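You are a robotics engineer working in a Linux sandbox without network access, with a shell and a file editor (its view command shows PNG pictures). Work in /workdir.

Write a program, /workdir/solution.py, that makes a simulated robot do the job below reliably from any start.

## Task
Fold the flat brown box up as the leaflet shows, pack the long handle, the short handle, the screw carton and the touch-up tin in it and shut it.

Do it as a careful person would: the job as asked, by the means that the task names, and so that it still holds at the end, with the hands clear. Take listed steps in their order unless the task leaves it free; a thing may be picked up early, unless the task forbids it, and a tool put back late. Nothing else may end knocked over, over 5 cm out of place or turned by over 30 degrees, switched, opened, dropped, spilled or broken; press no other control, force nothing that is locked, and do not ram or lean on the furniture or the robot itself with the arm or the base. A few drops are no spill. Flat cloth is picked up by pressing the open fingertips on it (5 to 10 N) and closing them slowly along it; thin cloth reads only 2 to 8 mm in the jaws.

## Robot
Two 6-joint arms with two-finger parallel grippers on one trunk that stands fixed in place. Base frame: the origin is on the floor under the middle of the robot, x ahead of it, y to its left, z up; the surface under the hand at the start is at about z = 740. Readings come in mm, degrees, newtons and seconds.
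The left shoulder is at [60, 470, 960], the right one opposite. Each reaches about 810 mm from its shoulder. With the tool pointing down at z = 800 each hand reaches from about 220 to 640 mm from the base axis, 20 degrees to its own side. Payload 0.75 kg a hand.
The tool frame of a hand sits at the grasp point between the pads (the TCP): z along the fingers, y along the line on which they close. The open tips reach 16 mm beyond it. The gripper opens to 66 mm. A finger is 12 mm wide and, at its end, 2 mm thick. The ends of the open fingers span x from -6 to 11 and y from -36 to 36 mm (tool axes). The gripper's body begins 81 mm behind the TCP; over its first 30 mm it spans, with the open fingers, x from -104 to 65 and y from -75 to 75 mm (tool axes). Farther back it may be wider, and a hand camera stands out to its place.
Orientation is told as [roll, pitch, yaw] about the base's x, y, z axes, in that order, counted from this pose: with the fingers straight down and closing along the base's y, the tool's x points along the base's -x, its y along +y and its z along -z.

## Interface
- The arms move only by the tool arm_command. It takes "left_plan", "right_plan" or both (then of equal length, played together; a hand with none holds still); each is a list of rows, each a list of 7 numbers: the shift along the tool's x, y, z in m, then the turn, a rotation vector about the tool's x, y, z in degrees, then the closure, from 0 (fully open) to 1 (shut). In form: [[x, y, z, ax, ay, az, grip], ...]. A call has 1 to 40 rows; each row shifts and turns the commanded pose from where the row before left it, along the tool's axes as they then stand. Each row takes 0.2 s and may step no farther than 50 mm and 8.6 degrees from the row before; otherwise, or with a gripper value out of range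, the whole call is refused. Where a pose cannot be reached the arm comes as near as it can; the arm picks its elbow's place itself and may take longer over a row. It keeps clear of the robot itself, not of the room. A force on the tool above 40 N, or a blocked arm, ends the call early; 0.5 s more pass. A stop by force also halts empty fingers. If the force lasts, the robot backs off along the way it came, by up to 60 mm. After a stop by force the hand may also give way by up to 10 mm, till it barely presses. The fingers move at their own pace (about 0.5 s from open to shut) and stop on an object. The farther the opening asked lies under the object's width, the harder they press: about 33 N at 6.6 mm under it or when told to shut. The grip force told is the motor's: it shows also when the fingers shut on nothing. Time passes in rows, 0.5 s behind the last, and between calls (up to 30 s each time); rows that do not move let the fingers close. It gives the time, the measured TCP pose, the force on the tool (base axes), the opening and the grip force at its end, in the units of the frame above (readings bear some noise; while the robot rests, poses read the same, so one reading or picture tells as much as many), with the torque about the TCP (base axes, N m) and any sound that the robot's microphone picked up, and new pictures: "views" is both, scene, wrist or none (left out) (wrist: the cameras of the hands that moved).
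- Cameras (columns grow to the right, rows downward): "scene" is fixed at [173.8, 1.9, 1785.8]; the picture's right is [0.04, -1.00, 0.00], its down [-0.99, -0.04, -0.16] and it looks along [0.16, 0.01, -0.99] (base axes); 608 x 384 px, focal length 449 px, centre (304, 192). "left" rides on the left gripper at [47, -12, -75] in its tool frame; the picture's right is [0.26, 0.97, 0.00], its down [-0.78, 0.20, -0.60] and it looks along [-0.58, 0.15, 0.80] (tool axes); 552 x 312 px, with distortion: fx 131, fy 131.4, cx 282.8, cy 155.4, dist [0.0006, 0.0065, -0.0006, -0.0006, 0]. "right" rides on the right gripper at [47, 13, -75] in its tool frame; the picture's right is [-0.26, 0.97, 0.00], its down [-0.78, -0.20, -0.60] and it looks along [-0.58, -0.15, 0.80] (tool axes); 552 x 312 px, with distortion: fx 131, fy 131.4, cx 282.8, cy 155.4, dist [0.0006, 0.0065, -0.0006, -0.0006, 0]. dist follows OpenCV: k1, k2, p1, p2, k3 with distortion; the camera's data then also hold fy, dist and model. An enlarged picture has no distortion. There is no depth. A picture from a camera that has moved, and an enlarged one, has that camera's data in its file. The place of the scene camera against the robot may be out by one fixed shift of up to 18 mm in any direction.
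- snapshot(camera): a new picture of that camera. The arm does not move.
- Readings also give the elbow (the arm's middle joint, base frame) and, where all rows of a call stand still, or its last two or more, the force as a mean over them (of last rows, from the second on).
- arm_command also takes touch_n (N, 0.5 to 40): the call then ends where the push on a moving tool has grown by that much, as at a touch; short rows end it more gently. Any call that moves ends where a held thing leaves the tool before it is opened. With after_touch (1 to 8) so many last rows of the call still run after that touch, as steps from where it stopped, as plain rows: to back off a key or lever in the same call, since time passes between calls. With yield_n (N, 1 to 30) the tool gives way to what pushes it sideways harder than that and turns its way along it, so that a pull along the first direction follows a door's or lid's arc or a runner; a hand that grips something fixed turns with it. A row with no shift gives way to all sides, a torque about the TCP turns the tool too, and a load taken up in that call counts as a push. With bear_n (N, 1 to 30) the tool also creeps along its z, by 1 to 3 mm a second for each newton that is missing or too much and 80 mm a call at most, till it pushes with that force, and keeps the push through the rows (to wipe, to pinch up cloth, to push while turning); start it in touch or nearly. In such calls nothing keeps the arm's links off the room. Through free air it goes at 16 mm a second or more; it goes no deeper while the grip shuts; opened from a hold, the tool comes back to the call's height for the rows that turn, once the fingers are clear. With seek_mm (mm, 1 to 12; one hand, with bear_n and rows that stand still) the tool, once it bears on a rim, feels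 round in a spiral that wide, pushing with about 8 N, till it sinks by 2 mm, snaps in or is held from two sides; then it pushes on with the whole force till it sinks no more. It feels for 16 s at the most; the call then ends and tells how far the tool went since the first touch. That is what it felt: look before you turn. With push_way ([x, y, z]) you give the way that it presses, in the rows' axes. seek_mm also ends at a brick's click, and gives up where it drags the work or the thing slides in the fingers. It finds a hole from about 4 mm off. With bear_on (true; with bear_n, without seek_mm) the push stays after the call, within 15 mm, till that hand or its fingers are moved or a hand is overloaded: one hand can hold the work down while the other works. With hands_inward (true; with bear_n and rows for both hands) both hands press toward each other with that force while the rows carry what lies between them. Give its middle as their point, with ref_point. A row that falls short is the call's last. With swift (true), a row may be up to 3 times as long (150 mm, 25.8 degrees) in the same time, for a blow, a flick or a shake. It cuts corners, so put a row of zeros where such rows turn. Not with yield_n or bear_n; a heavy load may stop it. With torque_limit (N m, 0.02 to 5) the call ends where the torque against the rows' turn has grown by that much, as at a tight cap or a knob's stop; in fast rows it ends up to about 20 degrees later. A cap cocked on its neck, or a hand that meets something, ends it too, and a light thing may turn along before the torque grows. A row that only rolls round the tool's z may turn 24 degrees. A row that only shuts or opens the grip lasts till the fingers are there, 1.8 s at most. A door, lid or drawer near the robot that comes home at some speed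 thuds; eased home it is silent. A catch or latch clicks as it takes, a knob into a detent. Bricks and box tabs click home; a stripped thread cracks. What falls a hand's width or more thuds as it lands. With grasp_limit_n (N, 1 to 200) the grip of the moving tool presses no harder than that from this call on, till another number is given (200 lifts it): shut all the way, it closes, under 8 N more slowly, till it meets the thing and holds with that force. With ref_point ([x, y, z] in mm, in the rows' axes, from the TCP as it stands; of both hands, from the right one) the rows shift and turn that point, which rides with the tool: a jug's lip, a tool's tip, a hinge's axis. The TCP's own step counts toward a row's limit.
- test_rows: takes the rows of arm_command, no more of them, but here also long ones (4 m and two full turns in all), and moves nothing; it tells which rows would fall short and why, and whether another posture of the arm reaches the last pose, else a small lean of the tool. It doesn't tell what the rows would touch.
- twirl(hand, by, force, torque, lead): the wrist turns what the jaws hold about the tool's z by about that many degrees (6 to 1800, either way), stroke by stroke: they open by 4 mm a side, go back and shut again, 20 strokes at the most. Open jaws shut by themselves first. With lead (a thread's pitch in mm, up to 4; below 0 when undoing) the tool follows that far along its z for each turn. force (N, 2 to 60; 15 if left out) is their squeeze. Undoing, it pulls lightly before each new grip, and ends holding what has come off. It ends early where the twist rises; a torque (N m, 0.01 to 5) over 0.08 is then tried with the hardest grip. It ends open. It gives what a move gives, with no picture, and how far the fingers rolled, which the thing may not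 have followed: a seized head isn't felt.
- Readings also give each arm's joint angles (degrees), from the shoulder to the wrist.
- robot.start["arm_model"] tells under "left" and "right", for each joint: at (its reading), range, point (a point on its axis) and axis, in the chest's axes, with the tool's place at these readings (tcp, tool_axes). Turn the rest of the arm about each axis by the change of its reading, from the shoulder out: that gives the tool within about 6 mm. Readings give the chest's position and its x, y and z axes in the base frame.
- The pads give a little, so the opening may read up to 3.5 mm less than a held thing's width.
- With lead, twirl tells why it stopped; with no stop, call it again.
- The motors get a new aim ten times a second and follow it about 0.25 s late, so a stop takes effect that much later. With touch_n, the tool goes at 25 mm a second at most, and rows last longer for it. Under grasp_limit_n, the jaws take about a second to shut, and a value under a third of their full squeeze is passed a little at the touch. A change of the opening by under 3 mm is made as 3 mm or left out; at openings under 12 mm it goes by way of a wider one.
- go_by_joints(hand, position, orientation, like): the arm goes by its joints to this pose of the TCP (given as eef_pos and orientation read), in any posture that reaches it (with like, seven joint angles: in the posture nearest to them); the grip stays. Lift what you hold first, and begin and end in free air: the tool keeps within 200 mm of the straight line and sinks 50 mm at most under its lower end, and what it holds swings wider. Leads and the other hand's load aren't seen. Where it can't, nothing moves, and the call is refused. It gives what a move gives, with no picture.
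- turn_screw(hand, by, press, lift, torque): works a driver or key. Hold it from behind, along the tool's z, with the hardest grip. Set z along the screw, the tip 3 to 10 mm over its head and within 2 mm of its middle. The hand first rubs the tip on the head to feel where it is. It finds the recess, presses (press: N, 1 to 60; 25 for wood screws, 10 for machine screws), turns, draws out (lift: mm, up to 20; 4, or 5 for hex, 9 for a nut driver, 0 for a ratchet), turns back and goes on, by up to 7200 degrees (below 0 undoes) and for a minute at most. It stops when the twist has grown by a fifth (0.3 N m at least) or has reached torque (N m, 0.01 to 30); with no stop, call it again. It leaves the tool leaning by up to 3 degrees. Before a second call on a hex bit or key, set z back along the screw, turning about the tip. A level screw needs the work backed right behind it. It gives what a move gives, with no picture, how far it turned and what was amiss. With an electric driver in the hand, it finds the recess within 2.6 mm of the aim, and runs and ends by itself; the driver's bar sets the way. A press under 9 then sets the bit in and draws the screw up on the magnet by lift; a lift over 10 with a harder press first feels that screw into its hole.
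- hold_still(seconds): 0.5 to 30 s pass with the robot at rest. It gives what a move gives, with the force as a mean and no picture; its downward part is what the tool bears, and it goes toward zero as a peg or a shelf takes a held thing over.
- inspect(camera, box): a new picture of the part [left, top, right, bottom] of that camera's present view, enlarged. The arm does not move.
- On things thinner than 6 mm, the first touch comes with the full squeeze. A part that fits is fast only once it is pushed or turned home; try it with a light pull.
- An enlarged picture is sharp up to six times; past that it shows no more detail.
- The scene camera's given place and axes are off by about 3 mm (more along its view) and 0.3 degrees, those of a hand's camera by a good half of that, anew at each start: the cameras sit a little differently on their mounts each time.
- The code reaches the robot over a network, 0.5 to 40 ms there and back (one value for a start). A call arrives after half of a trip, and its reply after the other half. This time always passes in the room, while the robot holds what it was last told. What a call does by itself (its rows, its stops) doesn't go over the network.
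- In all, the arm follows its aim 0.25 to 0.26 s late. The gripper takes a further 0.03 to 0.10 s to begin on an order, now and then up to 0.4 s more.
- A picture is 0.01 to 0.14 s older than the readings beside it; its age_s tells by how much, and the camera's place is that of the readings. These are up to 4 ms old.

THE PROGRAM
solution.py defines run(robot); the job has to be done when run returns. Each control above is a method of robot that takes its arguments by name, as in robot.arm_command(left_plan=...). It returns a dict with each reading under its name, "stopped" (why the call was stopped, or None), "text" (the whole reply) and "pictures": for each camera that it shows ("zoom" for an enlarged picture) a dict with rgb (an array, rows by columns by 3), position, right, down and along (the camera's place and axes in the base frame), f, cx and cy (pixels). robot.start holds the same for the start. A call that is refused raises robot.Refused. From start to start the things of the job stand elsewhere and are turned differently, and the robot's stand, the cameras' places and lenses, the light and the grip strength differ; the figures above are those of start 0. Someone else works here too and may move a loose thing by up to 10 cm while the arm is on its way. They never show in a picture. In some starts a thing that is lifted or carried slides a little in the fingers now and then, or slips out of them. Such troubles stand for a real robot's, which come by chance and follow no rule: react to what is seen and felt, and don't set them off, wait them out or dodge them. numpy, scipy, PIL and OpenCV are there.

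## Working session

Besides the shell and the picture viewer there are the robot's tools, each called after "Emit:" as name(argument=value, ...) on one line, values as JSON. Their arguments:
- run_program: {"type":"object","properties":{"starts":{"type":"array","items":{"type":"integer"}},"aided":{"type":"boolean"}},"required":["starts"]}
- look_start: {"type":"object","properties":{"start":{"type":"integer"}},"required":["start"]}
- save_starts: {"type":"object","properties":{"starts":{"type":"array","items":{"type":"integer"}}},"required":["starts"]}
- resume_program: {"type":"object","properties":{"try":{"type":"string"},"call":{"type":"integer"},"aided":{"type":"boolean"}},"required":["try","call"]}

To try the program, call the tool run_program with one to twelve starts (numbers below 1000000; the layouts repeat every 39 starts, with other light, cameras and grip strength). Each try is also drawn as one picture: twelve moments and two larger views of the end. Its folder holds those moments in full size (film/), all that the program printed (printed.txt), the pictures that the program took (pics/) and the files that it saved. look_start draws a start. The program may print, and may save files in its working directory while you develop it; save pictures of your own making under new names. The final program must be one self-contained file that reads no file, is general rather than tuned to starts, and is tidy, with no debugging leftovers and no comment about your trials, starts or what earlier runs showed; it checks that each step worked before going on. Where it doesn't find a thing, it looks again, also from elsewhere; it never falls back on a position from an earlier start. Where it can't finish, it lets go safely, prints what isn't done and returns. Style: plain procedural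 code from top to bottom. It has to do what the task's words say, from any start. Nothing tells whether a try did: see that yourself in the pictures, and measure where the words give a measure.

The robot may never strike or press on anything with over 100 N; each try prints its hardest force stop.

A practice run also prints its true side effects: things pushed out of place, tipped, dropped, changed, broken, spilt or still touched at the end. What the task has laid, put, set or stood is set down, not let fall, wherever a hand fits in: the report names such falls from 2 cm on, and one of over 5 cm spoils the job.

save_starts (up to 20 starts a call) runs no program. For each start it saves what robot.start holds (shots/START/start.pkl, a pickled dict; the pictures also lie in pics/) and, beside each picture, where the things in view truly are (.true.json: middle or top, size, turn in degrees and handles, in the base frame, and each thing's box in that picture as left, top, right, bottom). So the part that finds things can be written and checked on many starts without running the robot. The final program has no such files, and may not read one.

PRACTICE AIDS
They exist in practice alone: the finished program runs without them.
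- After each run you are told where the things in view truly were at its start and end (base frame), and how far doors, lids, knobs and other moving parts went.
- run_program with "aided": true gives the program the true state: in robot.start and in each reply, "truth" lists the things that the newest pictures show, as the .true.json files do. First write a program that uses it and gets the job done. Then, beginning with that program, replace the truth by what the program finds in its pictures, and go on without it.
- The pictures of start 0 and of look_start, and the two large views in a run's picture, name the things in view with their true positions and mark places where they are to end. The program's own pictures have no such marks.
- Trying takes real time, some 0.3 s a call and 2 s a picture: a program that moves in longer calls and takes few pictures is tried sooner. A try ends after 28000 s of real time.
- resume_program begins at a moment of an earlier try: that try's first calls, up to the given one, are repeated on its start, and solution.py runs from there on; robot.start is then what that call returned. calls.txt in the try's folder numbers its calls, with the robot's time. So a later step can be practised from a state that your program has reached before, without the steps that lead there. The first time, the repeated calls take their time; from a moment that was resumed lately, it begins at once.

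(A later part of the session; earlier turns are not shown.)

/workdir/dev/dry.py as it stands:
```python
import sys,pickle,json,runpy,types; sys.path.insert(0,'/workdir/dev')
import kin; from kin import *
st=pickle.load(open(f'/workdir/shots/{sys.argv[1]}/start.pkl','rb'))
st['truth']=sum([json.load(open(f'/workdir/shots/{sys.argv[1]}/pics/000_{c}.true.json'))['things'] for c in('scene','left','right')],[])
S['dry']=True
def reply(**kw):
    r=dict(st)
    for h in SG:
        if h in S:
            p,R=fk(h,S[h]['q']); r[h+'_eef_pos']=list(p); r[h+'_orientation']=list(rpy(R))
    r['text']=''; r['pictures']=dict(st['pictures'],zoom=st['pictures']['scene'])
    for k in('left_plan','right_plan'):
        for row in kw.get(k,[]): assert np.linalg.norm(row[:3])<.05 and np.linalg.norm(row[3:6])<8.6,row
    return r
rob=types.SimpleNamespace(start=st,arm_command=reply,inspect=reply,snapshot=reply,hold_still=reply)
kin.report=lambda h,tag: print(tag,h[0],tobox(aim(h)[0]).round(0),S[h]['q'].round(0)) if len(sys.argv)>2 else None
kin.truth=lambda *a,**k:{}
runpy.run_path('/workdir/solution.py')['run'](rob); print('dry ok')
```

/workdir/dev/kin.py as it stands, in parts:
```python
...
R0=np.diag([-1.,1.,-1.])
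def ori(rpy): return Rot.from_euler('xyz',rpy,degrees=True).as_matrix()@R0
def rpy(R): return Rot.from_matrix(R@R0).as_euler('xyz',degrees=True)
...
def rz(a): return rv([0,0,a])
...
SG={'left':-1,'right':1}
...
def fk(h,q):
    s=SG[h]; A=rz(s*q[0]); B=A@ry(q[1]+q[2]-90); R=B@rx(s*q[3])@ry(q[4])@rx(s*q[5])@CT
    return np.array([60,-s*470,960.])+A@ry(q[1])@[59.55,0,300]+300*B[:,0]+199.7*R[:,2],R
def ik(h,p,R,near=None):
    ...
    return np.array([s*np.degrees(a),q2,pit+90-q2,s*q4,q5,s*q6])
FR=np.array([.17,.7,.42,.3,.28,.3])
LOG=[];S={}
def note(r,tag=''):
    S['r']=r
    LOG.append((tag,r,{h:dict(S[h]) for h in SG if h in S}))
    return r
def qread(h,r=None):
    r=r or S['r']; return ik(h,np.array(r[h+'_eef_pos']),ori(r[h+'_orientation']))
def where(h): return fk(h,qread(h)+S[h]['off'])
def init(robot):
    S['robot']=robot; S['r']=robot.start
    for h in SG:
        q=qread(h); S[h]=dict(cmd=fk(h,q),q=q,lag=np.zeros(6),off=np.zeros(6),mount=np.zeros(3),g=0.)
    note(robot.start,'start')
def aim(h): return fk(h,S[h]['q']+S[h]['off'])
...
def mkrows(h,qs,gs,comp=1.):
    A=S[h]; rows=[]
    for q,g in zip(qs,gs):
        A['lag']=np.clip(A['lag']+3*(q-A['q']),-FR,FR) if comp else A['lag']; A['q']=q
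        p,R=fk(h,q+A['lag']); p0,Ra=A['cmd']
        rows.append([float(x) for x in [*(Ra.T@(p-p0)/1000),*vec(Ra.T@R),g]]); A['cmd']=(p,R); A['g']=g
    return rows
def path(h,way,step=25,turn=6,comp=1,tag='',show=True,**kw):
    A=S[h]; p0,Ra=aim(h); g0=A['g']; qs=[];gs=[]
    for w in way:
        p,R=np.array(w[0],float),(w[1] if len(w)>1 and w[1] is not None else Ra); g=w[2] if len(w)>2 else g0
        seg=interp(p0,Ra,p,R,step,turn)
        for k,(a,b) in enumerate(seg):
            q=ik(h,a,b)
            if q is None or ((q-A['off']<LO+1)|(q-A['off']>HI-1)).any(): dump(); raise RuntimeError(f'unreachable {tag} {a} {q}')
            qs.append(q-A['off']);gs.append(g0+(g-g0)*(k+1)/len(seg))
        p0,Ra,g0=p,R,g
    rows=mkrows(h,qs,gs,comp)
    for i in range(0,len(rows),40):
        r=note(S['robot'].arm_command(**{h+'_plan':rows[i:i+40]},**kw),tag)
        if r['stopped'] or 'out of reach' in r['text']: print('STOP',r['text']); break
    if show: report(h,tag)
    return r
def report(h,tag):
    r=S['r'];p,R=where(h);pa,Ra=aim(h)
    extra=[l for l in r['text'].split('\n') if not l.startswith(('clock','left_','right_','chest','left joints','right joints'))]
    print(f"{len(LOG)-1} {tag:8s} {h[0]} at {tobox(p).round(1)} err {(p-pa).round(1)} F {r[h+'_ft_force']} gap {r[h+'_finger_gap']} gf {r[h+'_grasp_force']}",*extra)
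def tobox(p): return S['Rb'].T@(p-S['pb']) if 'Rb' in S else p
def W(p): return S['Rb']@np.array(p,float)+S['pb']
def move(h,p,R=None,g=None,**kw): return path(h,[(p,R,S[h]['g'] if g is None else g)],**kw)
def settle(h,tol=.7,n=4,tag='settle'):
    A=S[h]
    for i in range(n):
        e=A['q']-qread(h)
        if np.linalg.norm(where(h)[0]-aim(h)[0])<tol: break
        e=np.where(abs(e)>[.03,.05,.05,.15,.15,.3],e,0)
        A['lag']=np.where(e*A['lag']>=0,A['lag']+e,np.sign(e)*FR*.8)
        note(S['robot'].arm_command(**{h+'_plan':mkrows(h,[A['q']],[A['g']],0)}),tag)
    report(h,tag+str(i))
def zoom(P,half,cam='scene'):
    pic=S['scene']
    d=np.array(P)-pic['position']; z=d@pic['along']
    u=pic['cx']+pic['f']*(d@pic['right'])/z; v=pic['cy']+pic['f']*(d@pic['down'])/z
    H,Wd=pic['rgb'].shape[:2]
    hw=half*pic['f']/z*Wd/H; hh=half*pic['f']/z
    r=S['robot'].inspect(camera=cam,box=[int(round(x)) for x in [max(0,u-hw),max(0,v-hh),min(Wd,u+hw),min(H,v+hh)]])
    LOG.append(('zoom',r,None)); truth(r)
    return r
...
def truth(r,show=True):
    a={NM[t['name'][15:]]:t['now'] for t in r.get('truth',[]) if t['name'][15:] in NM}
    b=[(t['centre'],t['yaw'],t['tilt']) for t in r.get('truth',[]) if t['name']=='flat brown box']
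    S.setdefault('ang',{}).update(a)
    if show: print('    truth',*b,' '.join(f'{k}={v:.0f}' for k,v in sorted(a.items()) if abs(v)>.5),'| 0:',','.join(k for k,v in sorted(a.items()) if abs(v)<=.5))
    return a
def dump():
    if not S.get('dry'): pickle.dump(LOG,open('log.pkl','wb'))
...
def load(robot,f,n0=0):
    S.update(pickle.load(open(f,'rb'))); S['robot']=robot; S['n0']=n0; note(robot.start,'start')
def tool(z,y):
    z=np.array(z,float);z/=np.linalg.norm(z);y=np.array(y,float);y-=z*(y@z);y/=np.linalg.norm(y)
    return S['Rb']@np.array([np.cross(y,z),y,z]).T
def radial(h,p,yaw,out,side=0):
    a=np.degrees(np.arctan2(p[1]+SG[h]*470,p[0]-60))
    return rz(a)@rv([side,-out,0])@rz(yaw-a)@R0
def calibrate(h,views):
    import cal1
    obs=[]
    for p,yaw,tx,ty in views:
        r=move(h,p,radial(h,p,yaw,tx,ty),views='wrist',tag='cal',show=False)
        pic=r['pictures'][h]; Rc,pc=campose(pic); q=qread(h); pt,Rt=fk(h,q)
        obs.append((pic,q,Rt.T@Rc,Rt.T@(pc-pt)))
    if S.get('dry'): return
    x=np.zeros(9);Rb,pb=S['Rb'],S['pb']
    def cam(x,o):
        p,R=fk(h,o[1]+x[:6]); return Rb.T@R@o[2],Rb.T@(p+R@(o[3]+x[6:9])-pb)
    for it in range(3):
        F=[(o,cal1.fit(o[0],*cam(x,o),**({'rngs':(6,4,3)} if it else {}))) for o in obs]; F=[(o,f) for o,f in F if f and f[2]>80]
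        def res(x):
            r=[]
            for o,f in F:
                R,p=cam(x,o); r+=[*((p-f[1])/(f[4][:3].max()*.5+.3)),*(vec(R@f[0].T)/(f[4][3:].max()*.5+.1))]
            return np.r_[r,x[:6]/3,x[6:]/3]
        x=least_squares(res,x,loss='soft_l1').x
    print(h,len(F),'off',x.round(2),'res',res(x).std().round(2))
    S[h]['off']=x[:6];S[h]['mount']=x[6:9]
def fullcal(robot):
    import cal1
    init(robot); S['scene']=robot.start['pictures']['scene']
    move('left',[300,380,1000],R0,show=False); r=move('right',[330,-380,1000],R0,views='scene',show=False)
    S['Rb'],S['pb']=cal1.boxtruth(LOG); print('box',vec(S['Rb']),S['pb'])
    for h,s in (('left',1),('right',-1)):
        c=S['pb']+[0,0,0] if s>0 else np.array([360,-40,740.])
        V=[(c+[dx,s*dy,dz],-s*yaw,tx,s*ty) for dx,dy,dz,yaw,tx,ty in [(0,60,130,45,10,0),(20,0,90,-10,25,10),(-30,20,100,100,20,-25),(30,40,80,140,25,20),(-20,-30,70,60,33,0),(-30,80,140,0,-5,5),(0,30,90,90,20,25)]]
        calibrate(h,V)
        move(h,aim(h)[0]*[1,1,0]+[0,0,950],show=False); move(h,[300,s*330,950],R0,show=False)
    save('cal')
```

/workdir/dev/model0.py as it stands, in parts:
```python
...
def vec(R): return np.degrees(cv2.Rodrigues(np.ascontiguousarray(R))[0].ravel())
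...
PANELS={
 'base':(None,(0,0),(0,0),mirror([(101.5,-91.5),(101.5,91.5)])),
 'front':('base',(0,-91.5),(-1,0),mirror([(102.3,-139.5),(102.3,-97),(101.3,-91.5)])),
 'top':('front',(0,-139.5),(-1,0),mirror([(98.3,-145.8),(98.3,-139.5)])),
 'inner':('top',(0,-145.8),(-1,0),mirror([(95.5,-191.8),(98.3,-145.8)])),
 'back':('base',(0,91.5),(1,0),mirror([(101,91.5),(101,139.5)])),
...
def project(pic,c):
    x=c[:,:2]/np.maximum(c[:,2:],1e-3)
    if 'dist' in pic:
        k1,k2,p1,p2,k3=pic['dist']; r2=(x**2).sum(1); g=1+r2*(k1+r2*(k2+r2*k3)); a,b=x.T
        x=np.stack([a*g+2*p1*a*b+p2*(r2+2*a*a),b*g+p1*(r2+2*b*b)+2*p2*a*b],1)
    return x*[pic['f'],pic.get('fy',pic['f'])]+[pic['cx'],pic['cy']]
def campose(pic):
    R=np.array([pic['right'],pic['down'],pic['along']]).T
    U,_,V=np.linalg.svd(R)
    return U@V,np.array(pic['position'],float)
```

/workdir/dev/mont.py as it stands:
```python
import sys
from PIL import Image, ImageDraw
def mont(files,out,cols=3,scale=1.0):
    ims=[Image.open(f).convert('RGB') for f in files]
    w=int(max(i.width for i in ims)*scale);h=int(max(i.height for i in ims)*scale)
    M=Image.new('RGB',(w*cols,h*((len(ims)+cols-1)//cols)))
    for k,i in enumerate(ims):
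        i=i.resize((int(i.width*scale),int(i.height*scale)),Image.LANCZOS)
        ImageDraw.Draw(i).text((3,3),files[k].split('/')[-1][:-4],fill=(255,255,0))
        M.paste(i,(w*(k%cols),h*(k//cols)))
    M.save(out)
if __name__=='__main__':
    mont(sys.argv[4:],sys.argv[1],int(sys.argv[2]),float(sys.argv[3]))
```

View /tmp/a.png

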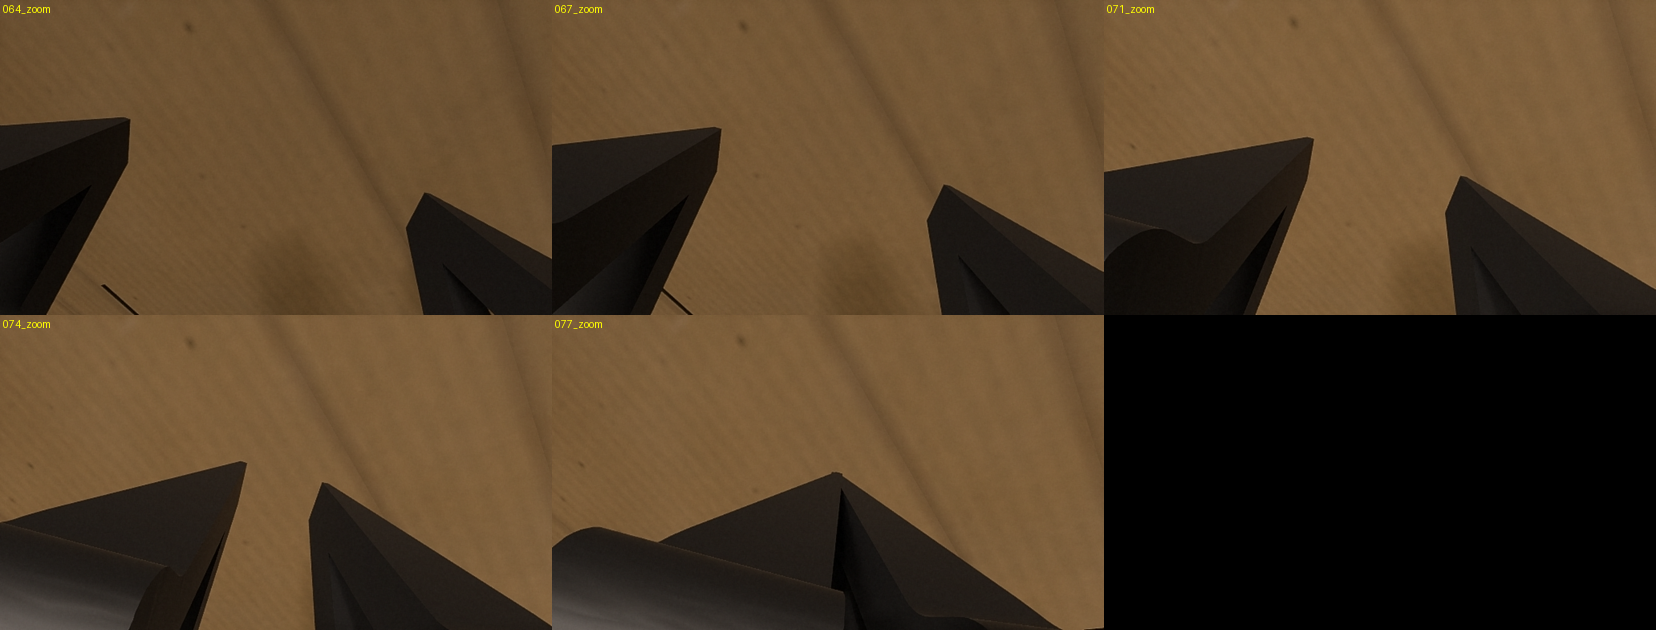

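```bash
cd /workdir; python3 - <<'E'
import sys; sys.path.insert(0,'dev')
from kin import *
L=pickle.load(open('runs/007_start3/log.pkl','rb'))
Z=[(L[i-1][1],L[i][1]['pictures']['zoom']) for i in range(len(L)) if L[i][0]=='zoom']
pts=[[(130,119,-1),(128,163,-1),(425,193,1),(406,228,1)],[(721-552,128,-1),(717-552,171,-1),(944-552,185,1),(927-552,220,1)],[(1313-1104,138,-1),(1307-1104,180,-1),(1460-1104,177,1),(1445-1104,213,1)]]
for (r,pic),P in zip(Z,pts):
    Rc,pc=campose(pic); p,R=fk('left',qread('left',r)); Rc=R.T@Rc; pc=R.T@(pc-p); print(pc.round(1),pic['f'],pic['rgb'].shape)
    for m in ([0,0,0],[.25,-.46,5.06]):
      o=[]
      for x,y,s in P:
        d=Rc@[(x-pic['cx'])/pic['f'],(y-pic['cy'])/pic['f'],1]; c=pc+m; t=(s*r['left_finger_gap']/2-c[1])/d[1]; o.append((c+t*d).round(1))
      print(m,*o)
E
```

```text
[ 48.5 -14.3 -75.2] 436.1 (315, 552, 3)
[0, 0, 0] [ 13.8 -33.    4.9] [  4.2 -33.    5.7] [ 8.9 33.  15.7] [-1.5 33.  15.9]
[0.25, -0.46, 5.06] [ 14.9 -33.    7.9] [  5.5 -33.    8.8] [ 8.7 33.  21.7] [-1.7 33.  21.8]
[ 48.7 -14.1 -75. ] 436.1 (315, 552, 3)
[0, 0, 0] [ 15.9 -25.    0.7] [  6.3 -25.    2.4] [ 8.6 25.  16.5] [-1.7 25.  16.7]
[0.25, -0.46, 5.06] [ 17.5 -25.    2.6] [  8.4 -25.    4.2] [ 8.3 25.  22.7] [-2.  25.  22.9]
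[ 48.8 -14.2 -74.9] 436.1 (315, 552, 3)
[0, 0, 0] [ 27.7 -16.5 -26.3] [ 19.6 -16.5 -21.7] [ 7.9 16.5 17.9] [-2.4 16.5 17.9]
[0.25, -0.46, 5.06] [ 32.2 -16.5 -30.9] [ 25.7 -16.5 -27.3] [ 7.5 16.5 24.4] [-2.9 16.5 24.4]
```

```bash
cd /workdir; python3 - <<'E'
import sys; sys.path.insert(0,'dev')
from kin import *
L=pickle.load(open('runs/007_start3/log.pkl','rb'))
Z=[(L[i-1][1],L[i][1]['pictures']['zoom']) for i in range(len(L)) if L[i][0]=='zoom']
pts=[[(130,119,-1),(128,163,-1),(425,193,1),(406,228,1)],[(721-552,128,-1),(717-552,171,-1),(944-552,185,1),(927-552,220,1)],[(1313-1104,138,-1),(1307-1104,180,-1),(1460-1104,177,1),(1445-1104,213,1)],[(246,463-315,-1),None,(322,483-315,1),(309,520-315,1)]]
def res(x):
    o=[]
    for (r,pic),P in zip(Z,pts):
        Rc,pc=campose(pic); p,R=fk('left',qread('left',r)); Rc=R.T@Rc; pc=R.T@(pc-p)+[0,x[0],0]
        for k,q in enumerate(P):
            if q: o+=list(project(pic,(np.array([[x[1+k%2],q[2]*(r['left_finger_gap']/2+x[5]),x[3+k%2]]])-pc)@Rc)[0]-q[:2])
    return o
s=least_squares(res,[0,8,-2,16,16,0]);print(s.x.round(2),np.round(s.fun,1))
# camera in tool frame for the saved starts
for h in('left','right'):
  A=[]
  for i in range(40):
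    r=pickle.load(open(f'shots/{i}/start.pkl','rb')); Rc,pc=campose(r['pictures'][h]); R=ori(r[h+'_orientation']); A.append([*(R.T@(pc-r[h+'_eef_pos'])),*vec(R.T@Rc),r['pictures'][h]['f'],r['pictures'][h]['cx'],r[h+'_finger_gap']])
  print(np.mean(A,0).round(2),np.std(A,0).round(2))
E
```

```text
[ 1.64 10.31  0.29 12.73 13.01  0.06] [ 0.6  0.6 -0.  -0.4  0.2 -0.6  0.  -0.8 -0.   1.7 -1.   0.6  0.4 -0.3 -0.1  0.4  0.3  2.3 -1.1  1.   0.8 -0.4  0.1  0.2 -0.2 -0.9  0.3 -2.1 -0.5 -1.5]
[ 47.19 -12.62 -75.22 -31.17 -23.98  72.45 131.   282.8   66.01] [1.61 1.5  0.17 0.06 0.08 0.07 0.   0.   0.06]
[ 47.13  12.47 -76.09 -25.68 -33.36 100.81 131.   282.8   66.01] [0.37 0.35 0.18 0.06 0.07 0.06 0.   0.   0.06]
```

```bash
cd /workdir; cat > dev/tips.py <<'E'
import sys; sys.path.insert(0,'/workdir/dev')
from kin import *
from scipy.ndimage import map_coordinates
SH=np.array([8,-2,.3,.3,.33,1.8])
def tipedges(gap,sh=SH,n=14,far=30):
    xa,xb,ka,kb,m,th=sh; P=[];T=[]
    for s in(-1,1):
        y=s*gap/2
        for a,d,ts in (([xb,y,16],[xa-xb,0,0],np.linspace(.15,.85,8)),([xb,y,16],[-kb,0,-1],np.linspace(3,far,n)),([xa,y+s*th,16],[ka,s*m,-1],np.linspace(3,far,n))):
            for t in ts: P.append(np.array(a)+t*np.array(d));T.append(np.array(d)/np.linalg.norm(d))
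    return np.array(P),np.array(T)
def findtips(pic,Rc,pc,gap,sh,rg):
    P,T=tipedges(gap,sh); lum=np.log(cv2.GaussianBlur(pic['rgb'].astype(np.float32).max(2),(0,0),1.)+12)
    q=project(pic,(P-pc)@Rc); t=project(pic,(P+T-pc)@Rc)-q; t/=np.linalg.norm(t,axis=1)[:,None]; n=np.stack([t[:,1],-t[:,0]],1)
    mid=np.array([[3,np.sign(p[1])*(gap/2+3),min(p[2],8)-3] for p in P]); n*=np.sign(((q-project(pic,(mid-pc)@Rc))*n).sum(1))[:,None]
    d=np.arange(-rg-2,rg+2.01,.5); pts=q[:,None]+d[:,None]*n[:,None]-.5
    Lm=np.exp(map_coordinates(lum,[pts[...,1],pts[...,0]],order=1,mode='nearest')); g=Lm[:,4:]-Lm[:,:-4]
    k=g.argmax(1);i=np.arange(len(k));kk=np.clip(k,1,g.shape[1]-2);den=g[i,kk-1]-2*g[i,kk]+g[i,kk+1]
    off=d[2:-2][kk]+.25*(g[i,kk-1]-g[i,kk+1])/np.where(abs(den)>1e-6,den,1)
    H,Wd=lum.shape
    return q+off[:,None]*n,n,(g[i,k]>10)&(k==kk)&(q>4).all(1)&(q<[Wd-4,H-4]).all(1)
def camtool(h,r,pic):
    Rc,pc=campose(pic); p,R=fk(h,qread(h,r)); return R.T@Rc,R.T@(pc-p)
def fitmount(h,r,pic,rgs=(20,10,5,3)):
    Rc,pc=camtool(h,r,pic); gap=r[h+'_finger_gap']; m=np.zeros(3)
    for rg in rgs:
        tg,n,ok=findtips(pic,Rc,pc+m,gap,SH,rg); P=tipedges(gap)[0]
        s=least_squares(lambda m:np.r_[((project(pic,(P-pc-m)@Rc)-tg)*n).sum(1)[ok],m/10],m,loss='cauchy',f_scale=rg/5); m=s.x
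    return m,np.median(abs(s.fun)),ok.sum()
if __name__=='__main__':
    L=pickle.load(open('runs/007_start3/log.pkl','rb'))
    Z=[(L[i-1][1],L[i][1]['pictures']['zoom']) for i in range(len(L)) if L[i][0]=='zoom'][:3]
    x=np.r_[1.6,3.2,SH]
    for rg in(15,8,4,3):
        O=[(pic,*camtool('left',r,pic),r['left_finger_gap']) for r,pic in Z]
        F=[findtips(pic,Rc,pc+[-2.3,*x[:2]],gap,x[2:],rg) for pic,Rc,pc,gap in O]
        def res(x): return np.concatenate([((project(pic,(tipedges(gap,x[2:])[0]-pc-[-2.3,*x[:2]])@Rc)-tg)*n).sum(1)[ok] for (pic,Rc,pc,gap),(tg,n,ok) in zip(O,F)])
        s=least_squares(res,x,loss='cauchy',f_scale=rg/5);x=s.x;print(x.round(3),np.median(abs(s.fun)),len(s.fun))
    SH[:]=x[2:]
    for h in SG:
        A=[]
        for i in range(40):
            r=pickle.load(open(f'shots/{i}/start.pkl','rb')); m,e,n=fitmount(h,r,r['pictures'][h],(6,3,2,2)); A.append([*m,e,n,*(camtool(h,r,r['pictures'][h])[1]+m)])
        A=np.array(A); A=A[(A[:,3]<.2)&(A[:,4]>45)]; print(h,len(A),A.mean(0).round(2),A.std(0).round(2))
E
python3 dev/tips.py
```

```text
[ 1.906  3.458  7.917 -2.559  0.205  0.064  0.468  2.695] 0.5358441519422211 201
[ 1.821  3.378  7.783 -2.236  0.206  0.118  0.427  2.664] 0.5486062201163308 204
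[ 1.718  3.24   7.678 -2.064  0.202  0.136  0.438  2.888] 0.327217697859682 194
[ 1.688  3.205  7.569 -2.027  0.205  0.141  0.431  3.162] 0.27652474595547166 186
left 22 [ -0.2    0.25  -0.29   0.17  71.77  47.26 -12.04 -75.5 ] [2.05 1.51 1.71 0.02 0.52 1.35 0.95 1.73]
right 18 [ -0.59  -0.78   0.76   0.17  70.56  46.41  11.72 -75.39] [1.65 1.15 1.56 0.02 2.69 1.65 1.08 1.59]
```

```bash
cd /workdir; python3 - <<'E'
s=open('dev/tips.py').read().replace("SH=np.array([8,-2,.3,.3,.33,1.8])","SH=np.array([7.7,-2.0,.205,.141,.431,3.16])"); open('dev/tips.py','w').write(s)
s=open('dev/kin.py').read()
s=s.replace("FR=np.array([.17,.7,.42,.3,.28,.3])","FR=np.array([.15,.9,.48,.25,.2,.25])")
s=s.replace("lag=np.zeros(6),off","lag=np.zeros(6),bias=np.zeros(6),off")
s=s.replace("p,R=fk(h,q+A['lag']);","p,R=fk(h,q+A['lag']-A['bias']);")
s=s.replace("def path(h,way,step=25,turn=6,comp=1,","def learn(h,k=.5):\n    A=S[h]; A['bias']=A['bias']+k*(qread(h)-A['q'])*(abs(A['lag'])>.9*FR)\ndef path(h,way,step=25,turn=6,comp=1,free=False,")
s=s.replace("    if show: report(h,tag)\n","    if free: learn(h,.4)\n    if show: report(h,tag)\n")
a=s.index("def settle(");b=s.index("def zoom(")
s=s[:a]+'''def settle(h,tol=1.,n=3,tag='settle'):
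    A=S[h]
    for i in range(n):
        e=A['q']-qread(h)
        if np.linalg.norm(where(h)[0]-aim(h)[0])<tol: break
        big=abs(e)>[.05,.08,.08,.3,.25,.5]
        same=e*A['lag']>0
        A['bias']=A['bias']-np.where(big,np.where(same,.8*e,.3*e),0)
        A['lag']=np.where(big,np.sign(e)*FR*np.where(same,1,.85),A['lag'])
        note(S['robot'].arm_command(**{h+'_plan':mkrows(h,[A['q']],[A['g']],0)}),tag)
    report(h,tag+str(i))
def sync(h,p,R):
    q=ik(h,np.array(p,float),R)-S[h]['off']; p,R=fk(h,q)
    S[h].update(q=q,cmd=(p,R),lag=np.zeros(6))
    note(S['robot'].go_by_joints(hand=h,position=[float(x) for x in p],orientation=[float(x) for x in rpy(R)],like=[float(x) for x in np.insert(q,2,0)]),'sync'); report(h,'sync')
def tcp(R,tip,finger=0,gap=66): return W(tip)-R@[3,finger*gap/2,16]
def tipat(h,finger=0):
    p,R=where(h); return tobox(p+R@[3,finger*S['r'][h+'_finger_gap']/2,16])
'''+s[b:]
s=s.replace("views='wrist',tag='cal',show=False)","views='wrist',tag='cal',show=False,free=True)")
s=s.replace("    if S.get('dry'): return\n    x=np.zeros(9)","    if S.get('dry'): return\n    import tips\n    rz_=S['robot'].inspect(camera=h,box=[200,90,366,184]); LOG.append(('zoom',rz_,None)); m=tips.fitmount(h,rz_,rz_['pictures']['zoom']); print('mount',m)\n    x=np.zeros(9)")
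s=s.replace("x[6:]/3]","(x[6:]-m[0])/.5]")
s=s.replace("move('left',[300,380,1000],R0,show=False); r=move('right',[330,-380,1000],R0,views='scene',show=False)","sync('left',[300,380,1000],R0); sync('right',[330,-380,1000],R0); note(robot.snapshot(camera='scene'))")
open('dev/kin.py','w').write(s)
s=open('dev/dry.py').read().replace("hold_still=reply","hold_still=reply,go_by_joints=reply"); open('dev/dry.py','w').write(s)
E
cat > solution.py <<'E'
import sys; sys.path.insert(0,'/workdir/dev')
from kin import *
def run(robot):
    fullcal(robot)
    L,Rr='left','right'
    RL=radial(L,W([20,60,0]),-50,25)
    move(L,tcp(RL,[20,60,60]),RL,g=1,free=True); move(L,tcp(RL,[20,60,12]),free=True,step=10); settle(L)
    for z in (6,4,2,0,-2,-4):
        move(L,tcp(RL,[20,60,z]),tag='hold'); print(tipat(L).round(1))
    R=tool([np.tan(np.radians(20)),.3,-1],[-1,0,0])
    def T(s,z): return tcp(R,[-101.5-s,-40,z],1)
    move(Rr,T(56,70),R,free=True); move(Rr,T(56,10),free=True,step=10); settle(Rr)
    for s,z in [(55,4),(54,1),(53,-1),(52,-2),(49,-2),(47,-2),(45,-2),(44,-1),(44,3),(43,8),(42,14),(38,22),(32,28),(24,32),(14,34),(4,34),(-4,34)]:
        r=move(Rr,T(s,z),step=3,tag='scoop',views='wrist' if z>-2 and s<45 else 'none'); print('   tip',(tipat(Rr,1)+[101.5,0,0]).round(1)); truth(r)
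    zoom(W([-60,0,20]),130)
    for s,z in [(8,34),(20,34),(35,34),(60,34)]:
        r=move(Rr,T(s,z),step=4,tag='back',views='wrist'); truth(r)
    truth(note(robot.hold_still(seconds=5))); zoom(W([-60,0,20]),130)
    dump()
E
python3 dev/dry.py 3 | tail -1
```

```text
dry ok
```

Emit:
run_program(starts=[3], aided=true)

```text
start 3: the program crashed; ended at 27 s after 11 calls; force stops 0; side effects: none; picture: runs/008_start3/film.png
truly, at the start (base frame, mm): flat brown box middle [390.0, 8.0, 741.0], turned -2.0 degrees; long handle middle [390.0, -291.0, 748.0], turned 86.0 degrees; flat brown box inside top [390.0, 10.0, 743.0], turned -2.0 degrees; short handle middle [464.0, -269.0, 748.0], turned -97.0 degrees; screw carton middle [571.0, -197.0, 750.0], turned -23.0 degrees; touch-up tin middle [543.0, -325.0, 751.0], turned 74.0 degrees; flat brown box left side middle [264.0, 12.0, 741.0], turned to 0.0 degrees (shut 90.0, open 0.0); flat brown box left front ear middle [260.0, -105.0, 741.0], turned to -0.0 degrees (shut 90.0, open 0.0); flat brown box left back ear middle [268.0, 127.0, 741.0], turned to 0.0 degrees (shut 90.0, open 0.0); flat brown box front wall middle [386.0, -108.0, 741.0], turned to -0.0 degrees (shut 90.0, open 0.0); flat brown box wall top middle [385.0, -135.0, 741.0], turned to -0.0 degrees (shut 90.0, open 0.0); flat brown box back wall middle [393.0, 124.0, 741.0], turned to -0.0 degrees (shut 90.0, open 0.0); flat brown box inner wall middle [384.0, -162.0, 741.0], turned to 0.0 degrees (shut 90.0, open 0.0); flat brown box right side middle [515.0, 4.0, 741.0], turned to 0.0 degrees (shut 90.0, open 0.0); flat brown box left lid wing middle [281.0, 241.0, 741.0], turned to 0.0 degrees (shut 90.0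, open 0.0); flat brown box right front ear middle [511.0, -113.0, 741.0], turned to -0.0 degrees (shut 90.0, open 0.0)
truly, at the end (base frame, mm): flat brown box middle [390.0, 8.0, 741.0], turned -2.0 degrees; long handle middle [390.0, -291.0, 748.0], turned 86.0 degrees; flat brown box inside top [390.0, 10.0, 743.0], turned -2.0 degrees; short handle middle [464.0, -269.0, 748.0], turned -97.0 degrees; screw carton middle [571.0, -197.0, 750.0], turned -23.0 degrees; touch-up tin middle [543.0, -325.0, 751.0], turned 74.0 degrees; flat brown box back wall middle [393.0, 124.0, 741.0], turned to -0.0 degrees (shut 90.0, open 0.0); flat brown box left side middle [264.0, 12.0, 741.0], turned to 0.0 degrees (shut 90.0, open 0.0); flat brown box right side middle [515.0, 4.0, 741.0], turned to 0.0 degrees (shut 90.0, open 0.0); flat brown box front wall middle [386.0, -108.0, 741.0], turned to -0.0 degrees (shut 90.0, open 0.0); flat brown box left back ear middle [268.0, 127.0, 741.0], turned to 0.0 degrees (shut 90.0, open 0.0); flat brown box right back ear middle [519.0, 119.0, 741.0], turned to 0.0 degrees (shut 90.0, open 0.0); flat brown box wall top middle [385.0, -135.0, 741.0], turned to -0.0 degrees (shut 90.0, open 0.0); flat brown box left front ear middle [260.0, -105.0, 741.0], turned to -0.0 degrees (shut 90.0, open 0.0); flat brown box inner wall middle [384.0, -162.0, 741.0], turned to 0.0 degrees (shut 90.0, open 0.0); flat brown box right front ear middle [511.0, -113.0, 741.0], turned to -0.0 degrees (shut 90.0, open 0.0)
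truly, parts that move: flat brown box left side turns from 90 (shut) to 0 (open) degrees: 0 at the start, 0 to 0 on the way, 0 at the end; flat brown box left front ear turns from 90 (shut) to 0 (open) degrees: -0 at the start, -0 to -0 on the way, -0 at the end; flat brown box left back ear turns from 90 (shut) to 0 (open) degrees: 0 at the start, 0 to 0 on the way, 0 at the end; flat brown box front wall turns from 90 (shut) to 0 (open) degrees: -0 at the start, -0 to -0 on the way, -0 at the end; flat brown box wall top turns from 90 (shut) to 0 (open) degrees: -0 at the start, -0 to -0 on the way, -0 at the end; flat brown box back wall turns from 90 (shut) to 0 (open) degrees: -0 at the start, -0 to -0 on the way, -0 at the end; flat brown box inner wall turns from 90 (shut) to 0 (open) degrees: 0 at the start, 0 to 0 on the way, 0 at the end; flat brown box right side turns from 90 (shut) to 0 (open) degrees: 0 at the start, 0 to 0 on the way, 0 at the end
1 sync     l at [300.9 379.4 994.1] err [ 0.9 -0.6 -5.9] F [7.1, -2.8, 1.9] gap 66.0 gf 0.0
2 sync     r at [ 331.7 -380.5  993.7] err [ 1.7 -0.5 -6.3] F [8.5, 2.7, 3.3] gap 66.0 gf 0.0
box [ 0.          0.         -1.85446058] [389.70391807   7.77336122 740.        ]
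Traceback (most recent call last):
  File "solution.py", line 4, in run
    fullcal(robot)
    ~~~~~~~^^^^^^^
  File "/workdir/dev/kin.py", line 156, in fullcal
    calibrate(h,V)
    ~~~~~~~~~^^^^^
  File "/workdir/dev/kin.py", line 134, in calibrate
    rz_=S['robot'].inspect(camera=h,box=[200,90,366,184]); LOG.append(('zoom',rz_,None)); m=tips.fitmount(h,rz_,rz_['pictures']['zoom']); print('mount',m)
                                                                                            ~~~~~~~~~~~~~^^^^^^^^^^^^^^^^^^^^^^^^^^^^^^^
  File "/workdir/dev/tips.py", line 25, in fitmount
    Rc,pc=camtool(h,r,pic); gap=r[h+'_finger_gap']; m=np.zeros(3)
          ~~~~~~~^^^^^^^^^
  File "/workdir/dev/tips.py", line 23, in camtool
    Rc,pc=campose(pic); p,R=fk(h,qread(h,r)); return R.T@Rc,R.T@(pc-p)
                                 ~~~~~^^^^^
  File "/workdir/dev/kin.py", line 35, in qread
    r=r or S['r']; return ik(h,np.array(r[h+'_eef_pos']),ori(r[h+'_orientation']))
                                        ~^^^^^^^^^^^^^^
KeyError: 'left_eef_pos'
```

```bash
cd /workdir; sed -i "s/m=tips.fitmount(h,rz_,/m=tips.fitmount(h,S['r'],/" dev/kin.py; python3 - <<'E'
import re
s=open('/workdir/dev/kin.py').read()
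s=s.replace("def note(r,tag=''):\n    S['r']=r\n","def note(r,tag=''):\n    if 'left_eef_pos' in r: S['r']=r\n")
open('/workdir/dev/kin.py','w').write(s)
E
```

```text
(no output)
```

Emit:
run_program(starts=[3], aided=true)

```text
start 3: the program ran to its end; ended at 109 s after 63 calls; force stops 0; side effects: order box is still touched; picture: runs/009_start3/film.png
truly, at the start (base frame, mm): flat brown box middle [390.0, 8.0, 741.0], turned -2.0 degrees; long handle middle [390.0, -291.0, 748.0], turned 86.0 degrees; flat brown box inside top [390.0, 10.0, 743.0], turned -2.0 degrees; short handle middle [464.0, -269.0, 748.0], turned -97.0 degrees; screw carton middle [571.0, -197.0, 750.0], turned -23.0 degrees; touch-up tin middle [543.0, -325.0, 751.0], turned 74.0 degrees; flat brown box left side middle [264.0, 12.0, 741.0], turned to 0.0 degrees (shut 90.0, open 0.0); flat brown box left front ear middle [260.0, -105.0, 741.0], turned to -0.0 degrees (shut 90.0, open 0.0); flat brown box left back ear middle [268.0, 127.0, 741.0], turned to 0.0 degrees (shut 90.0, open 0.0); flat brown box front wall middle [386.0, -108.0, 741.0], turned to -0.0 degrees (shut 90.0, open 0.0); flat brown box wall top middle [385.0, -135.0, 741.0], turned to -0.0 degrees (shut 90.0, open 0.0); flat brown box back wall middle [393.0, 124.0, 741.0], turned to -0.0 degrees (shut 90.0, open 0.0); flat brown box inner wall middle [384.0, -162.0, 741.0], turned to 0.0 degrees (shut 90.0, open 0.0); flat brown box right side middle [515.0, 4.0, 741.0], turned to 0.0 degrees (shut 90.0, open 0.0); flat brown box left lid wing middle [281.0, 241.0, 741.0], turned to 0.0 degrees (shut 90.0, open 0.0); flat brown box right front ear middle [511.0, -113.0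, 741.0], turned to -0.0 degrees (shut 90.0, open 0.0)
truly, at the end (base frame, mm): flat brown box middle [394.0, 2.0, 741.0], turned -2.0 degrees; long handle middle [390.0, -291.0, 748.0], turned 86.0 degrees; flat brown box inside top [394.0, 4.0, 743.0], turned -2.0 degrees; short handle middle [464.0, -269.0, 748.0], turned -97.0 degrees; screw carton middle [571.0, -197.0, 750.0], turned -23.0 degrees; touch-up tin middle [543.0, -325.0, 751.0], turned 74.0 degrees; flat brown box back wall middle [398.0, 118.0, 741.0], turned to 0.0 degrees (shut 90.0, open 0.0); flat brown box left side middle [269.0, 6.0, 742.0], turned to 0.0 degrees (shut 90.0, open 0.0); flat brown box left front ear middle [265.0, -111.0, 742.0], turned to 0.0 degrees (shut 90.0, open 0.0); flat brown box right back ear middle [524.0, 113.0, 742.0], turned to 0.0 degrees (shut 90.0, open 0.0); flat brown box right side middle [520.0, -2.0, 742.0], turned to 0.0 degrees (shut 90.0, open 0.0); flat brown box left back ear middle [273.0, 122.0, 742.0], turned to 0.0 degrees (shut 90.0, open 0.0); flat brown box lid middle [402.0, 228.0, 741.0], turned to -0.0 degrees (shut 90.0, open 0.0); flat brown box front wall middle [391.0, -113.0, 742.0], turned to -0.0 degrees (shut 90.0, open 0.0); flat brown box right lid wing middle [518.0, 228.0, 742.0], turned to 0.0 degrees (shut 90.0, open 0.0); flat brown box wall top middle [390.0, -141.0, 742.0], turned to -0.0 degrees (shut 90.0, open 0.0)
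truly, parts that move: flat brown box left side turns from 90 (shut) to 0 (open) degrees: 0 at the start, 0 to 0 on the way, 0 at the end; flat brown box left front ear turns from 90 (shut) to 0 (open) degrees: -0 at the start, -0 to -0 on the way, 0 at the end; flat brown box left back ear turns from 90 (shut) to 0 (open) degrees: 0 at the start, 0 to 0 on the way, 0 at the end; flat brown box front wall turns from 90 (shut) to 0 (open) degrees: -0 at the start, -0 to -0 on the way, -0 at the end; flat brown box wall top turns from 90 (shut) to 0 (open) degrees: -0 at the start, -0 to -0 on the way, -0 at the end; flat brown box back wall turns from 90 (shut) to 0 (open) degrees: -0 at the start, -0 to -0 on the way, 0 at the end; flat brown box inner wall turns from 90 (shut) to 0 (open) degrees: 0 at the start, 0 to 0 on the way, 0 at the end; flat brown box right side turns from 90 (shut) to 0 (open) degrees: 0 at the start, 0 to 0 on the way, 0 at the end
 back,bearL,bearR,fearL,front,inner,lid,sideL,sideR,top
51 scoop    r at [-117.9  -45.1   74.4] err [-4.3 -0.4 26.6] F [-0.3, -1.4, -5.2] gap 66.0 gf 0.1
   tip [-42.1 -41.1  48.3]
    truth ([394.0, 3.0, 741.0], -2.0, 0)  | 0: back,bearL,bearR,fearL,front,inner,lid,sideL,sideR,top
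52 scoop    r at [-111.1  -43.9   80.2] err [-3.5  0.8 26.5] F [-1.1, -2.5, -5.0] gap 66.0 gf 0.0
   tip [-35.2 -39.7  54.1]
    truth ([394.0, 3.0, 741.0], -2.0, 0)  | 0: back,bearL,bearR,fearL,front,inner,lid,sideL,sideR,top
53 scoop    r at [-102.2  -43.9   84.9] err [-2.6  0.8 27.2] F [-1.7, -1.9, -5.6] gap 66.0 gf 0.1
   tip [-26.2 -39.6  58.7]
    truth ([394.0, 3.0, 741.0], -2.0, 0)  | 0: back,bearL,bearR,fearL,front,inner,lid,sideL,sideR,top
54 scoop    r at [-91.1 -46.2  87.6] err [-1.5 -1.6 27.8] F [-1.4, -3.4, -1.9] gap 66.0 gf 0.2
   tip [-14.9 -41.9  61.2]
    truth ([394.0, 3.0, 741.0], -2.0, 0)  | 0: back,bearL,bearR,fearL,front,inner,lid,sideL,sideR,top
55 scoop    r at [-81.9 -47.   89.2] err [-2.4 -2.3 29.5] F [-4.6, -8.9, 1.5] gap 66.0 gf 0.1
   tip [ -5.6 -42.4  62.7]
    truth ([394.0, 3.0, 741.0], -2.0, 0)  | 0: back,bearL,bearR,fearL,front,inner,lid,sideL,sideR,top
56 scoop    r at [-73.  -47.1  89.1] err [-1.5 -2.5 29.3] F [-5.1, -9.5, 0.9] gap 66.0 gf 0.1
   tip [  3.4 -42.5  62.6]
    truth ([394.0, 3.0, 741.0], -2.0, 0)  | 0: back,bearL,bearR,fearL,front,inner,lid,sideL,sideR,top
    truth ([394.0, 3.0, 741.0], -2.0, 0)  | 0: back,bearL,bearR,fearL,front,inner,lid,sideL,sideR,top
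58 back     r at [-85.5 -45.   86.5] err [-1.9 -0.4 26.8] F [5.2, 9.7, -3.4] gap 66.0 gf 0.0
    truth ([394.0, 3.0, 741.0], -2.0, 0)  | 0: back,bearL,bearR,fearL,front,inner,lid,sideL,sideR,top
59 back     r at [-97.6 -44.3  87.2] err [-2.   0.3 27.5] F [2.5, 6.4, -5.0] gap 66.0 gf 0.0
    truth ([394.0, 3.0, 741.0], -2.0, 0)  | 0: back,bearL,bearR,fearL,front,inner,lid,sideL,sideR,top
60 back     r at [-112.6  -43.6   87.6] err [-1.9  1.1 27.8] F [3.8, 10.5, -4.0] gap 66.0 gf 0.0
    truth ([394.0, 3.0, 741.0], -2.0, 0)  | 0: back,bearL,bearR,fearL,front,lid,sideL,sideR,top,wingR
61 back     r at [-138.2  -43.    88.2] err [-2.5  1.7 28.4] F [3.6, 9.5, -4.3] gap 66.0 gf 0.0
    truth ([394.0, 2.0, 741.0], -2.0, 0)  | 0: back,bearL,bearR,fearL,front,lid,sideL,sideR,top,wingR
    truth ([394.0, 2.0, 741.0], -2.0, 0)  | 0: back,bearL,bearR,fearL,front,lid,sideL,sideR,top,wingR
    truth ([394.0, 2.0, 741.0], -2.0, 0)  | 0: back,bearL,bearR,fearL,front,lid,sideL,sideR,top,wingR
```

```bash
cd /workdir; head -45 runs/009_start3/printed.txt
```

```text
1 sync     l at [300.8 379.5 994.3] err [ 0.8 -0.5 -5.7] F [7.1, -2.8, 2.0] gap 66.0 gf 0.0
2 sync     r at [ 331.7 -380.3  993.8] err [ 1.7 -0.3 -6.2] F [7.5, 2.3, 2.0] gap 66.0 gf 0.1
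box [ 0.          0.         -1.85446058] [389.70391807   7.77336122 740.        ]
mount (array([-0.97593833,  1.99150909,  4.96695714]), np.float64(0.2703574249087708), np.int64(60))
left 7 off [ 0.38 -1.04  2.03  0.46 -3.9   3.63 -0.58  1.27  4.96] res 0.63
mount (array([-2.20724355,  1.74329958,  2.40692472]), np.float64(0.2535420279333931), np.int64(61))
right 7 off [-0.07 -0.48  1.15  0.77 -2.24  0.06 -1.93  1.76  2.45] res 0.61
saved cal at call 23
24          l at [16.9 63.7 76. ] err [-0.3  0.8  0.3] F [-4.6, 6.3, 2.2] gap 0.0 gf 23.8
25          l at [14.6 63.7 25.1] err [-2.6  0.9 -2.7] F [-2.1, 1.5, 2.7] gap 0.0 gf 22.9
28 settle2  l at [17.9 63.6 26.6] err [ 0.7  0.7 -1.2] F [6.7, -5.5, -5.0] gap 0.0 gf 23.9
29 hold     l at [17.2 62.6 23.2] err [-0.1 -0.3  1.5] F [1.0, -0.2, 2.8] gap 0.0 gf 23.8
[20.  59.7  7.5]
30 hold     l at [17.2 63.1 22.5] err [0.  0.2 2.8] F [-2.0, 3.4, 6.0] gap 0.0 gf 22.9
[20.1 60.2  6.8]
31 hold     l at [17.4 62.9 22.5] err [ 0.2 -0.   4.7] F [-5.3, 6.4, 7.9] gap 0.0 gf 23.8
[20.3 59.9  6.7]
32 hold     l at [18.1 61.9 22.5] err [ 0.9 -1.   6.7] F [-6.4, 6.4, 11.2] gap 0.0 gf 23.8
[21.  58.9  6.7]
33 hold     l at [19.1 61.3 22.4] err [ 1.8 -1.7  8.6] F [-7.4, 7.3, 12.1] gap 0.0 gf 23.5
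[22.  58.2  6.7]
34 hold     l at [20.4 59.6 22.4] err [ 3.1 -3.4 10.6] F [-6.4, 7.6, 12.7] gap 0.0 gf 23.9
[23.4 56.5  6.7]
35          r at [-131.1  -45.9   95.7] err [ 0.5 -1.3 -0.1] F [-2.6, -8.2, 1.9] gap 66.0 gf 0.0
STOP clock: 77.9
left_eef_pos: [414.2, 70.4, 757.8]
left_orientation: [2.5, -23.2, -54.6]
left_ft_force: [-4.4, 5.1, 11.7]
left_torque: [0.13, 0.1, 0.0]
left_finger_gap: 0.0
left_grasp_force: 23.7
left_joint angles: [48.5, 40.4, 0.0, 93.7, -0.1, 22.6, -5.5]
left_elbow: [219.0, 291.0, 1149.9]
right_eef_pos: [260.1, -33.8, 799.0]
right_orientation: [-20.5, -15.2, 88.4]
right_ft_force: [1.6, 2.7, 3.3]
right_torque: [-0.17, 0.04, -0.11]
right_finger_gap: 66.0
right_grasp_force: 0.1
right_joint angles: [71.7, 29.3, 0.0, 106.0, -33.6, 28.6, 13.4]
right_elbow: [121.9, -280.9, 1192.9]
right hand out of reach, approached as far as the arm can: row 5 (row 5: the arm would meet the robot's body; short by 10.0 mm and 0.0 degrees)
right joints allow a turn about the tool's z of: [120.0, 0.0]
chest position: [-0.4, 0.1, 960.1]
chest axes: [[1.0, 0.0, 0.0002], [0.0, 1.0, 0.0], [-0.0002, 0.0, 1.0]]
```

```bash
cd /workdir; python3 - <<'E'
import sys,json; sys.path.insert(0,'dev')
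from kin import *
def jac(h,q):
    p,R=fk(h,q); Jm=np.zeros((6,6))
    for j in range(6):
        d=np.zeros(6);d[j]=.01; p2,R2=fk(h,q+d); Jm[:3,j]=(p2-p)/1000/np.radians(.01); Jm[3:,j]=vec(R2@R.T)/.01
    return Jm
L=pickle.load(open('runs/009_start3/log.pkl','rb'))
for h,idx in(('left',[*range(3,11),*range(24,35)]),('right',[*range(14,22),35])):
  for mode in range(3):
    A=[];B=[]
    for i in idx:
        tag,r,c=L[i]
        if c is None or 'left_eef_pos' not in r: continue
        q=qread(h,r); e=np.radians(q-ik(h,*c[h]['cmd'])); Jm=jac(h,q)
        if mode==0: M=np.linalg.pinv(Jm[:3].T)
        elif mode==1: M=np.linalg.inv(Jm.T)[:3]
        else: M=np.hstack([np.linalg.inv(Jm[:3,:3].T),np.zeros((3,3))])
        A.append(np.hstack([M*e,M[:,1:3]]));B+=r[h+'_ft_force']
    A=np.vstack(A);x=np.linalg.lstsq(A,B,rcond=None)[0];print(h,mode,x.round(1),(A@x-B).std().round(2))
for i in range(39):
    T={t['name']:t for c in('scene','left','right') for t in json.load(open(f'shots/{i}/pics/000_{c}.true.json'))['things']}
    b=T['flat brown box'];l=T.get('leaflet');c=T.get('packed carton')
    print(i,b['centre'][:2],b['yaw'],l and (l['centre'],l['size'],l['yaw']),c and c['centre'][:2],end=' || ' if i%2==0 else '\n')
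E
```

```text
left 0 [  29.9  108.4  217.  -245.6  147.7    0.    -1.8   -0.6] 2.29
left 1 [ 20.2 117.1  58.8 115.8  59.2 -44.5  -2.2  -0.1] 1.91
left 2 [ 55.3 108.4 101.6   0.    0.    0.   -1.8  -0.1] 2.45
right 0 [ 88.8  58.8 197.9  43.9  42.6   0.   -0.8   0. ] 1.31
right 1 [ 8.3 47.1 96.4 22.3 16.7 -8.  -1.2 -0.1] 0.65
right 2 [ 58.3  57.1 121.7  -0.    0.    0.   -0.6   0.3] 1.57
0 [444.0, 77.0] -7.0 None None || 1 [360.0, 67.0] 13.0 None None
2 [300.0, 78.0] -3.0 None [715.0, -360.0] || 3 [390.0, 8.0] -2.0 None None
4 [359.0, 158.0] -4.0 None None || 5 [387.0, 150.0] -11.0 None None
6 [332.0, 63.0] 15.0 None [765.0, -402.0] || 7 [451.0, 159.0] 31.0 None [815.0, -252.0]
8 [405.0, 210.0] 26.0 None None || 9 [471.0, 275.0] 35.0 None None
10 [279.0, 131.0] -20.0 None [715.0, -360.0] || 11 [447.0, 151.0] -12.0 None None
12 [357.0, 78.0] 32.0 None [765.0, -410.0] || 13 [319.0, 203.0] 32.0 None [715.0, -252.0]
14 [427.0, 132.0] 13.0 None None || 15 [307.0, 169.0] 1.0 None [715.0, -352.0]
16 [434.0, 152.0] -10.0 None [715.0, -352.0] || 17 [486.0, 228.0] 14.0 None None
18 [304.0, 153.0] -11.0 None None || 19 [360.0, 66.0] -2.0 None None
20 [440.0, 95.0] 10.0 None None || 21 [433.0, 96.0] -2.0 None None
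22 [398.0, 112.0] -11.0 None None || 23 [442.0, 151.0] -22.0 None None
24 [407.0, 173.0] 22.0 None None || 25 [417.0, 227.0] -16.0 None None
26 [256.0, 125.0] -2.0 None [715.0, -360.0] || 27 [371.0, 148.0] 7.0 None None
28 [407.0, 261.0] 27.0 None None || 29 [333.0, 310.0] -17.0 ([669.0, 285.0, 873.0], [420.0, 193.0, 265.0], -89.0) None
30 [293.0, 48.0] 15.0 None None || 31 [311.0, 235.0] 0.0 ([661.0, 240.0, 873.0], [420.0, 193.0, 265.0], -90.0) None
32 [392.0, 114.0] 11.0 None None || 33 [372.0, 190.0] -1.0 None None
34 [430.0, 191.0] 3.0 None None || 35 [387.0, 274.0] 16.0 None None
36 [401.0, 183.0] 26.0 None None || 37 [263.0, 191.0] -2.0 ([630.0, 236.0, 873.0], [420.0, 193.0, 265.0], -79.0) None
38 [378.0, 200.0] 14.0 None None || 
```

```bash
cd /workdir; cat > dev/top.py <<'E'
import sys,json; sys.path.insert(0,'dev')
from kin import *
s=.26
xs=np.arange(860,60,-1/s);ys=np.arange(700,-500,-1/s);Y,X=np.meshgrid(ys,xs);P=np.stack([X,Y,X*0+740],-1).reshape(-1,3)
ims=[]
for i in range(39):
    pic=pickle.load(open(f'shots/{i}/start.pkl','rb'))['pictures']['scene']; R,p=campose(pic)
    q=project(pic,(P-p)@R).reshape(X.shape+(2,)).astype(np.float32)
    im=cv2.remap(cv2.GaussianBlur(pic['rgb'],(0,0),.7),q[...,0],q[...,1],cv2.INTER_LINEAR)
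    T={t['name']:t for t in json.load(open(f'shots/{i}/pics/000_scene.true.json'))['things']}
    def px(p): return (int((700-p[1])*s),int((860-p[0])*s))
    b=T['flat brown box']
    for n,(_,_,_,poly) in PANELS.items():
        cv2.polylines(im,[np.array([px(rz(b['yaw'])@[*v,0]+b['centre']) for v in poly])],True,(255,160,0))
    for n in('long handle','short handle','screw carton','touch-up tin'):
        if n in T: cv2.circle(im,px(T[n]['centre']),2,(255,0,255),-1)
    for x in(200,400,600): cv2.line(im,px((x,700)),px((x,-500)),(0,200,0))
    cv2.line(im,px((60,0)),px((860,0)),(0,200,0)); cv2.putText(im,str(i),(2,14),0,.55,(255,255,0),2)
    ims.append(im)
ims+=[ims[0]*0]*3
cv2.imwrite('/tmp/a.png',np.vstack([np.hstack(ims[k*6:k*6+6]) for k in range(7)])[...,::-1])
E
python3 dev/top.py
```

```text
(no output)
```

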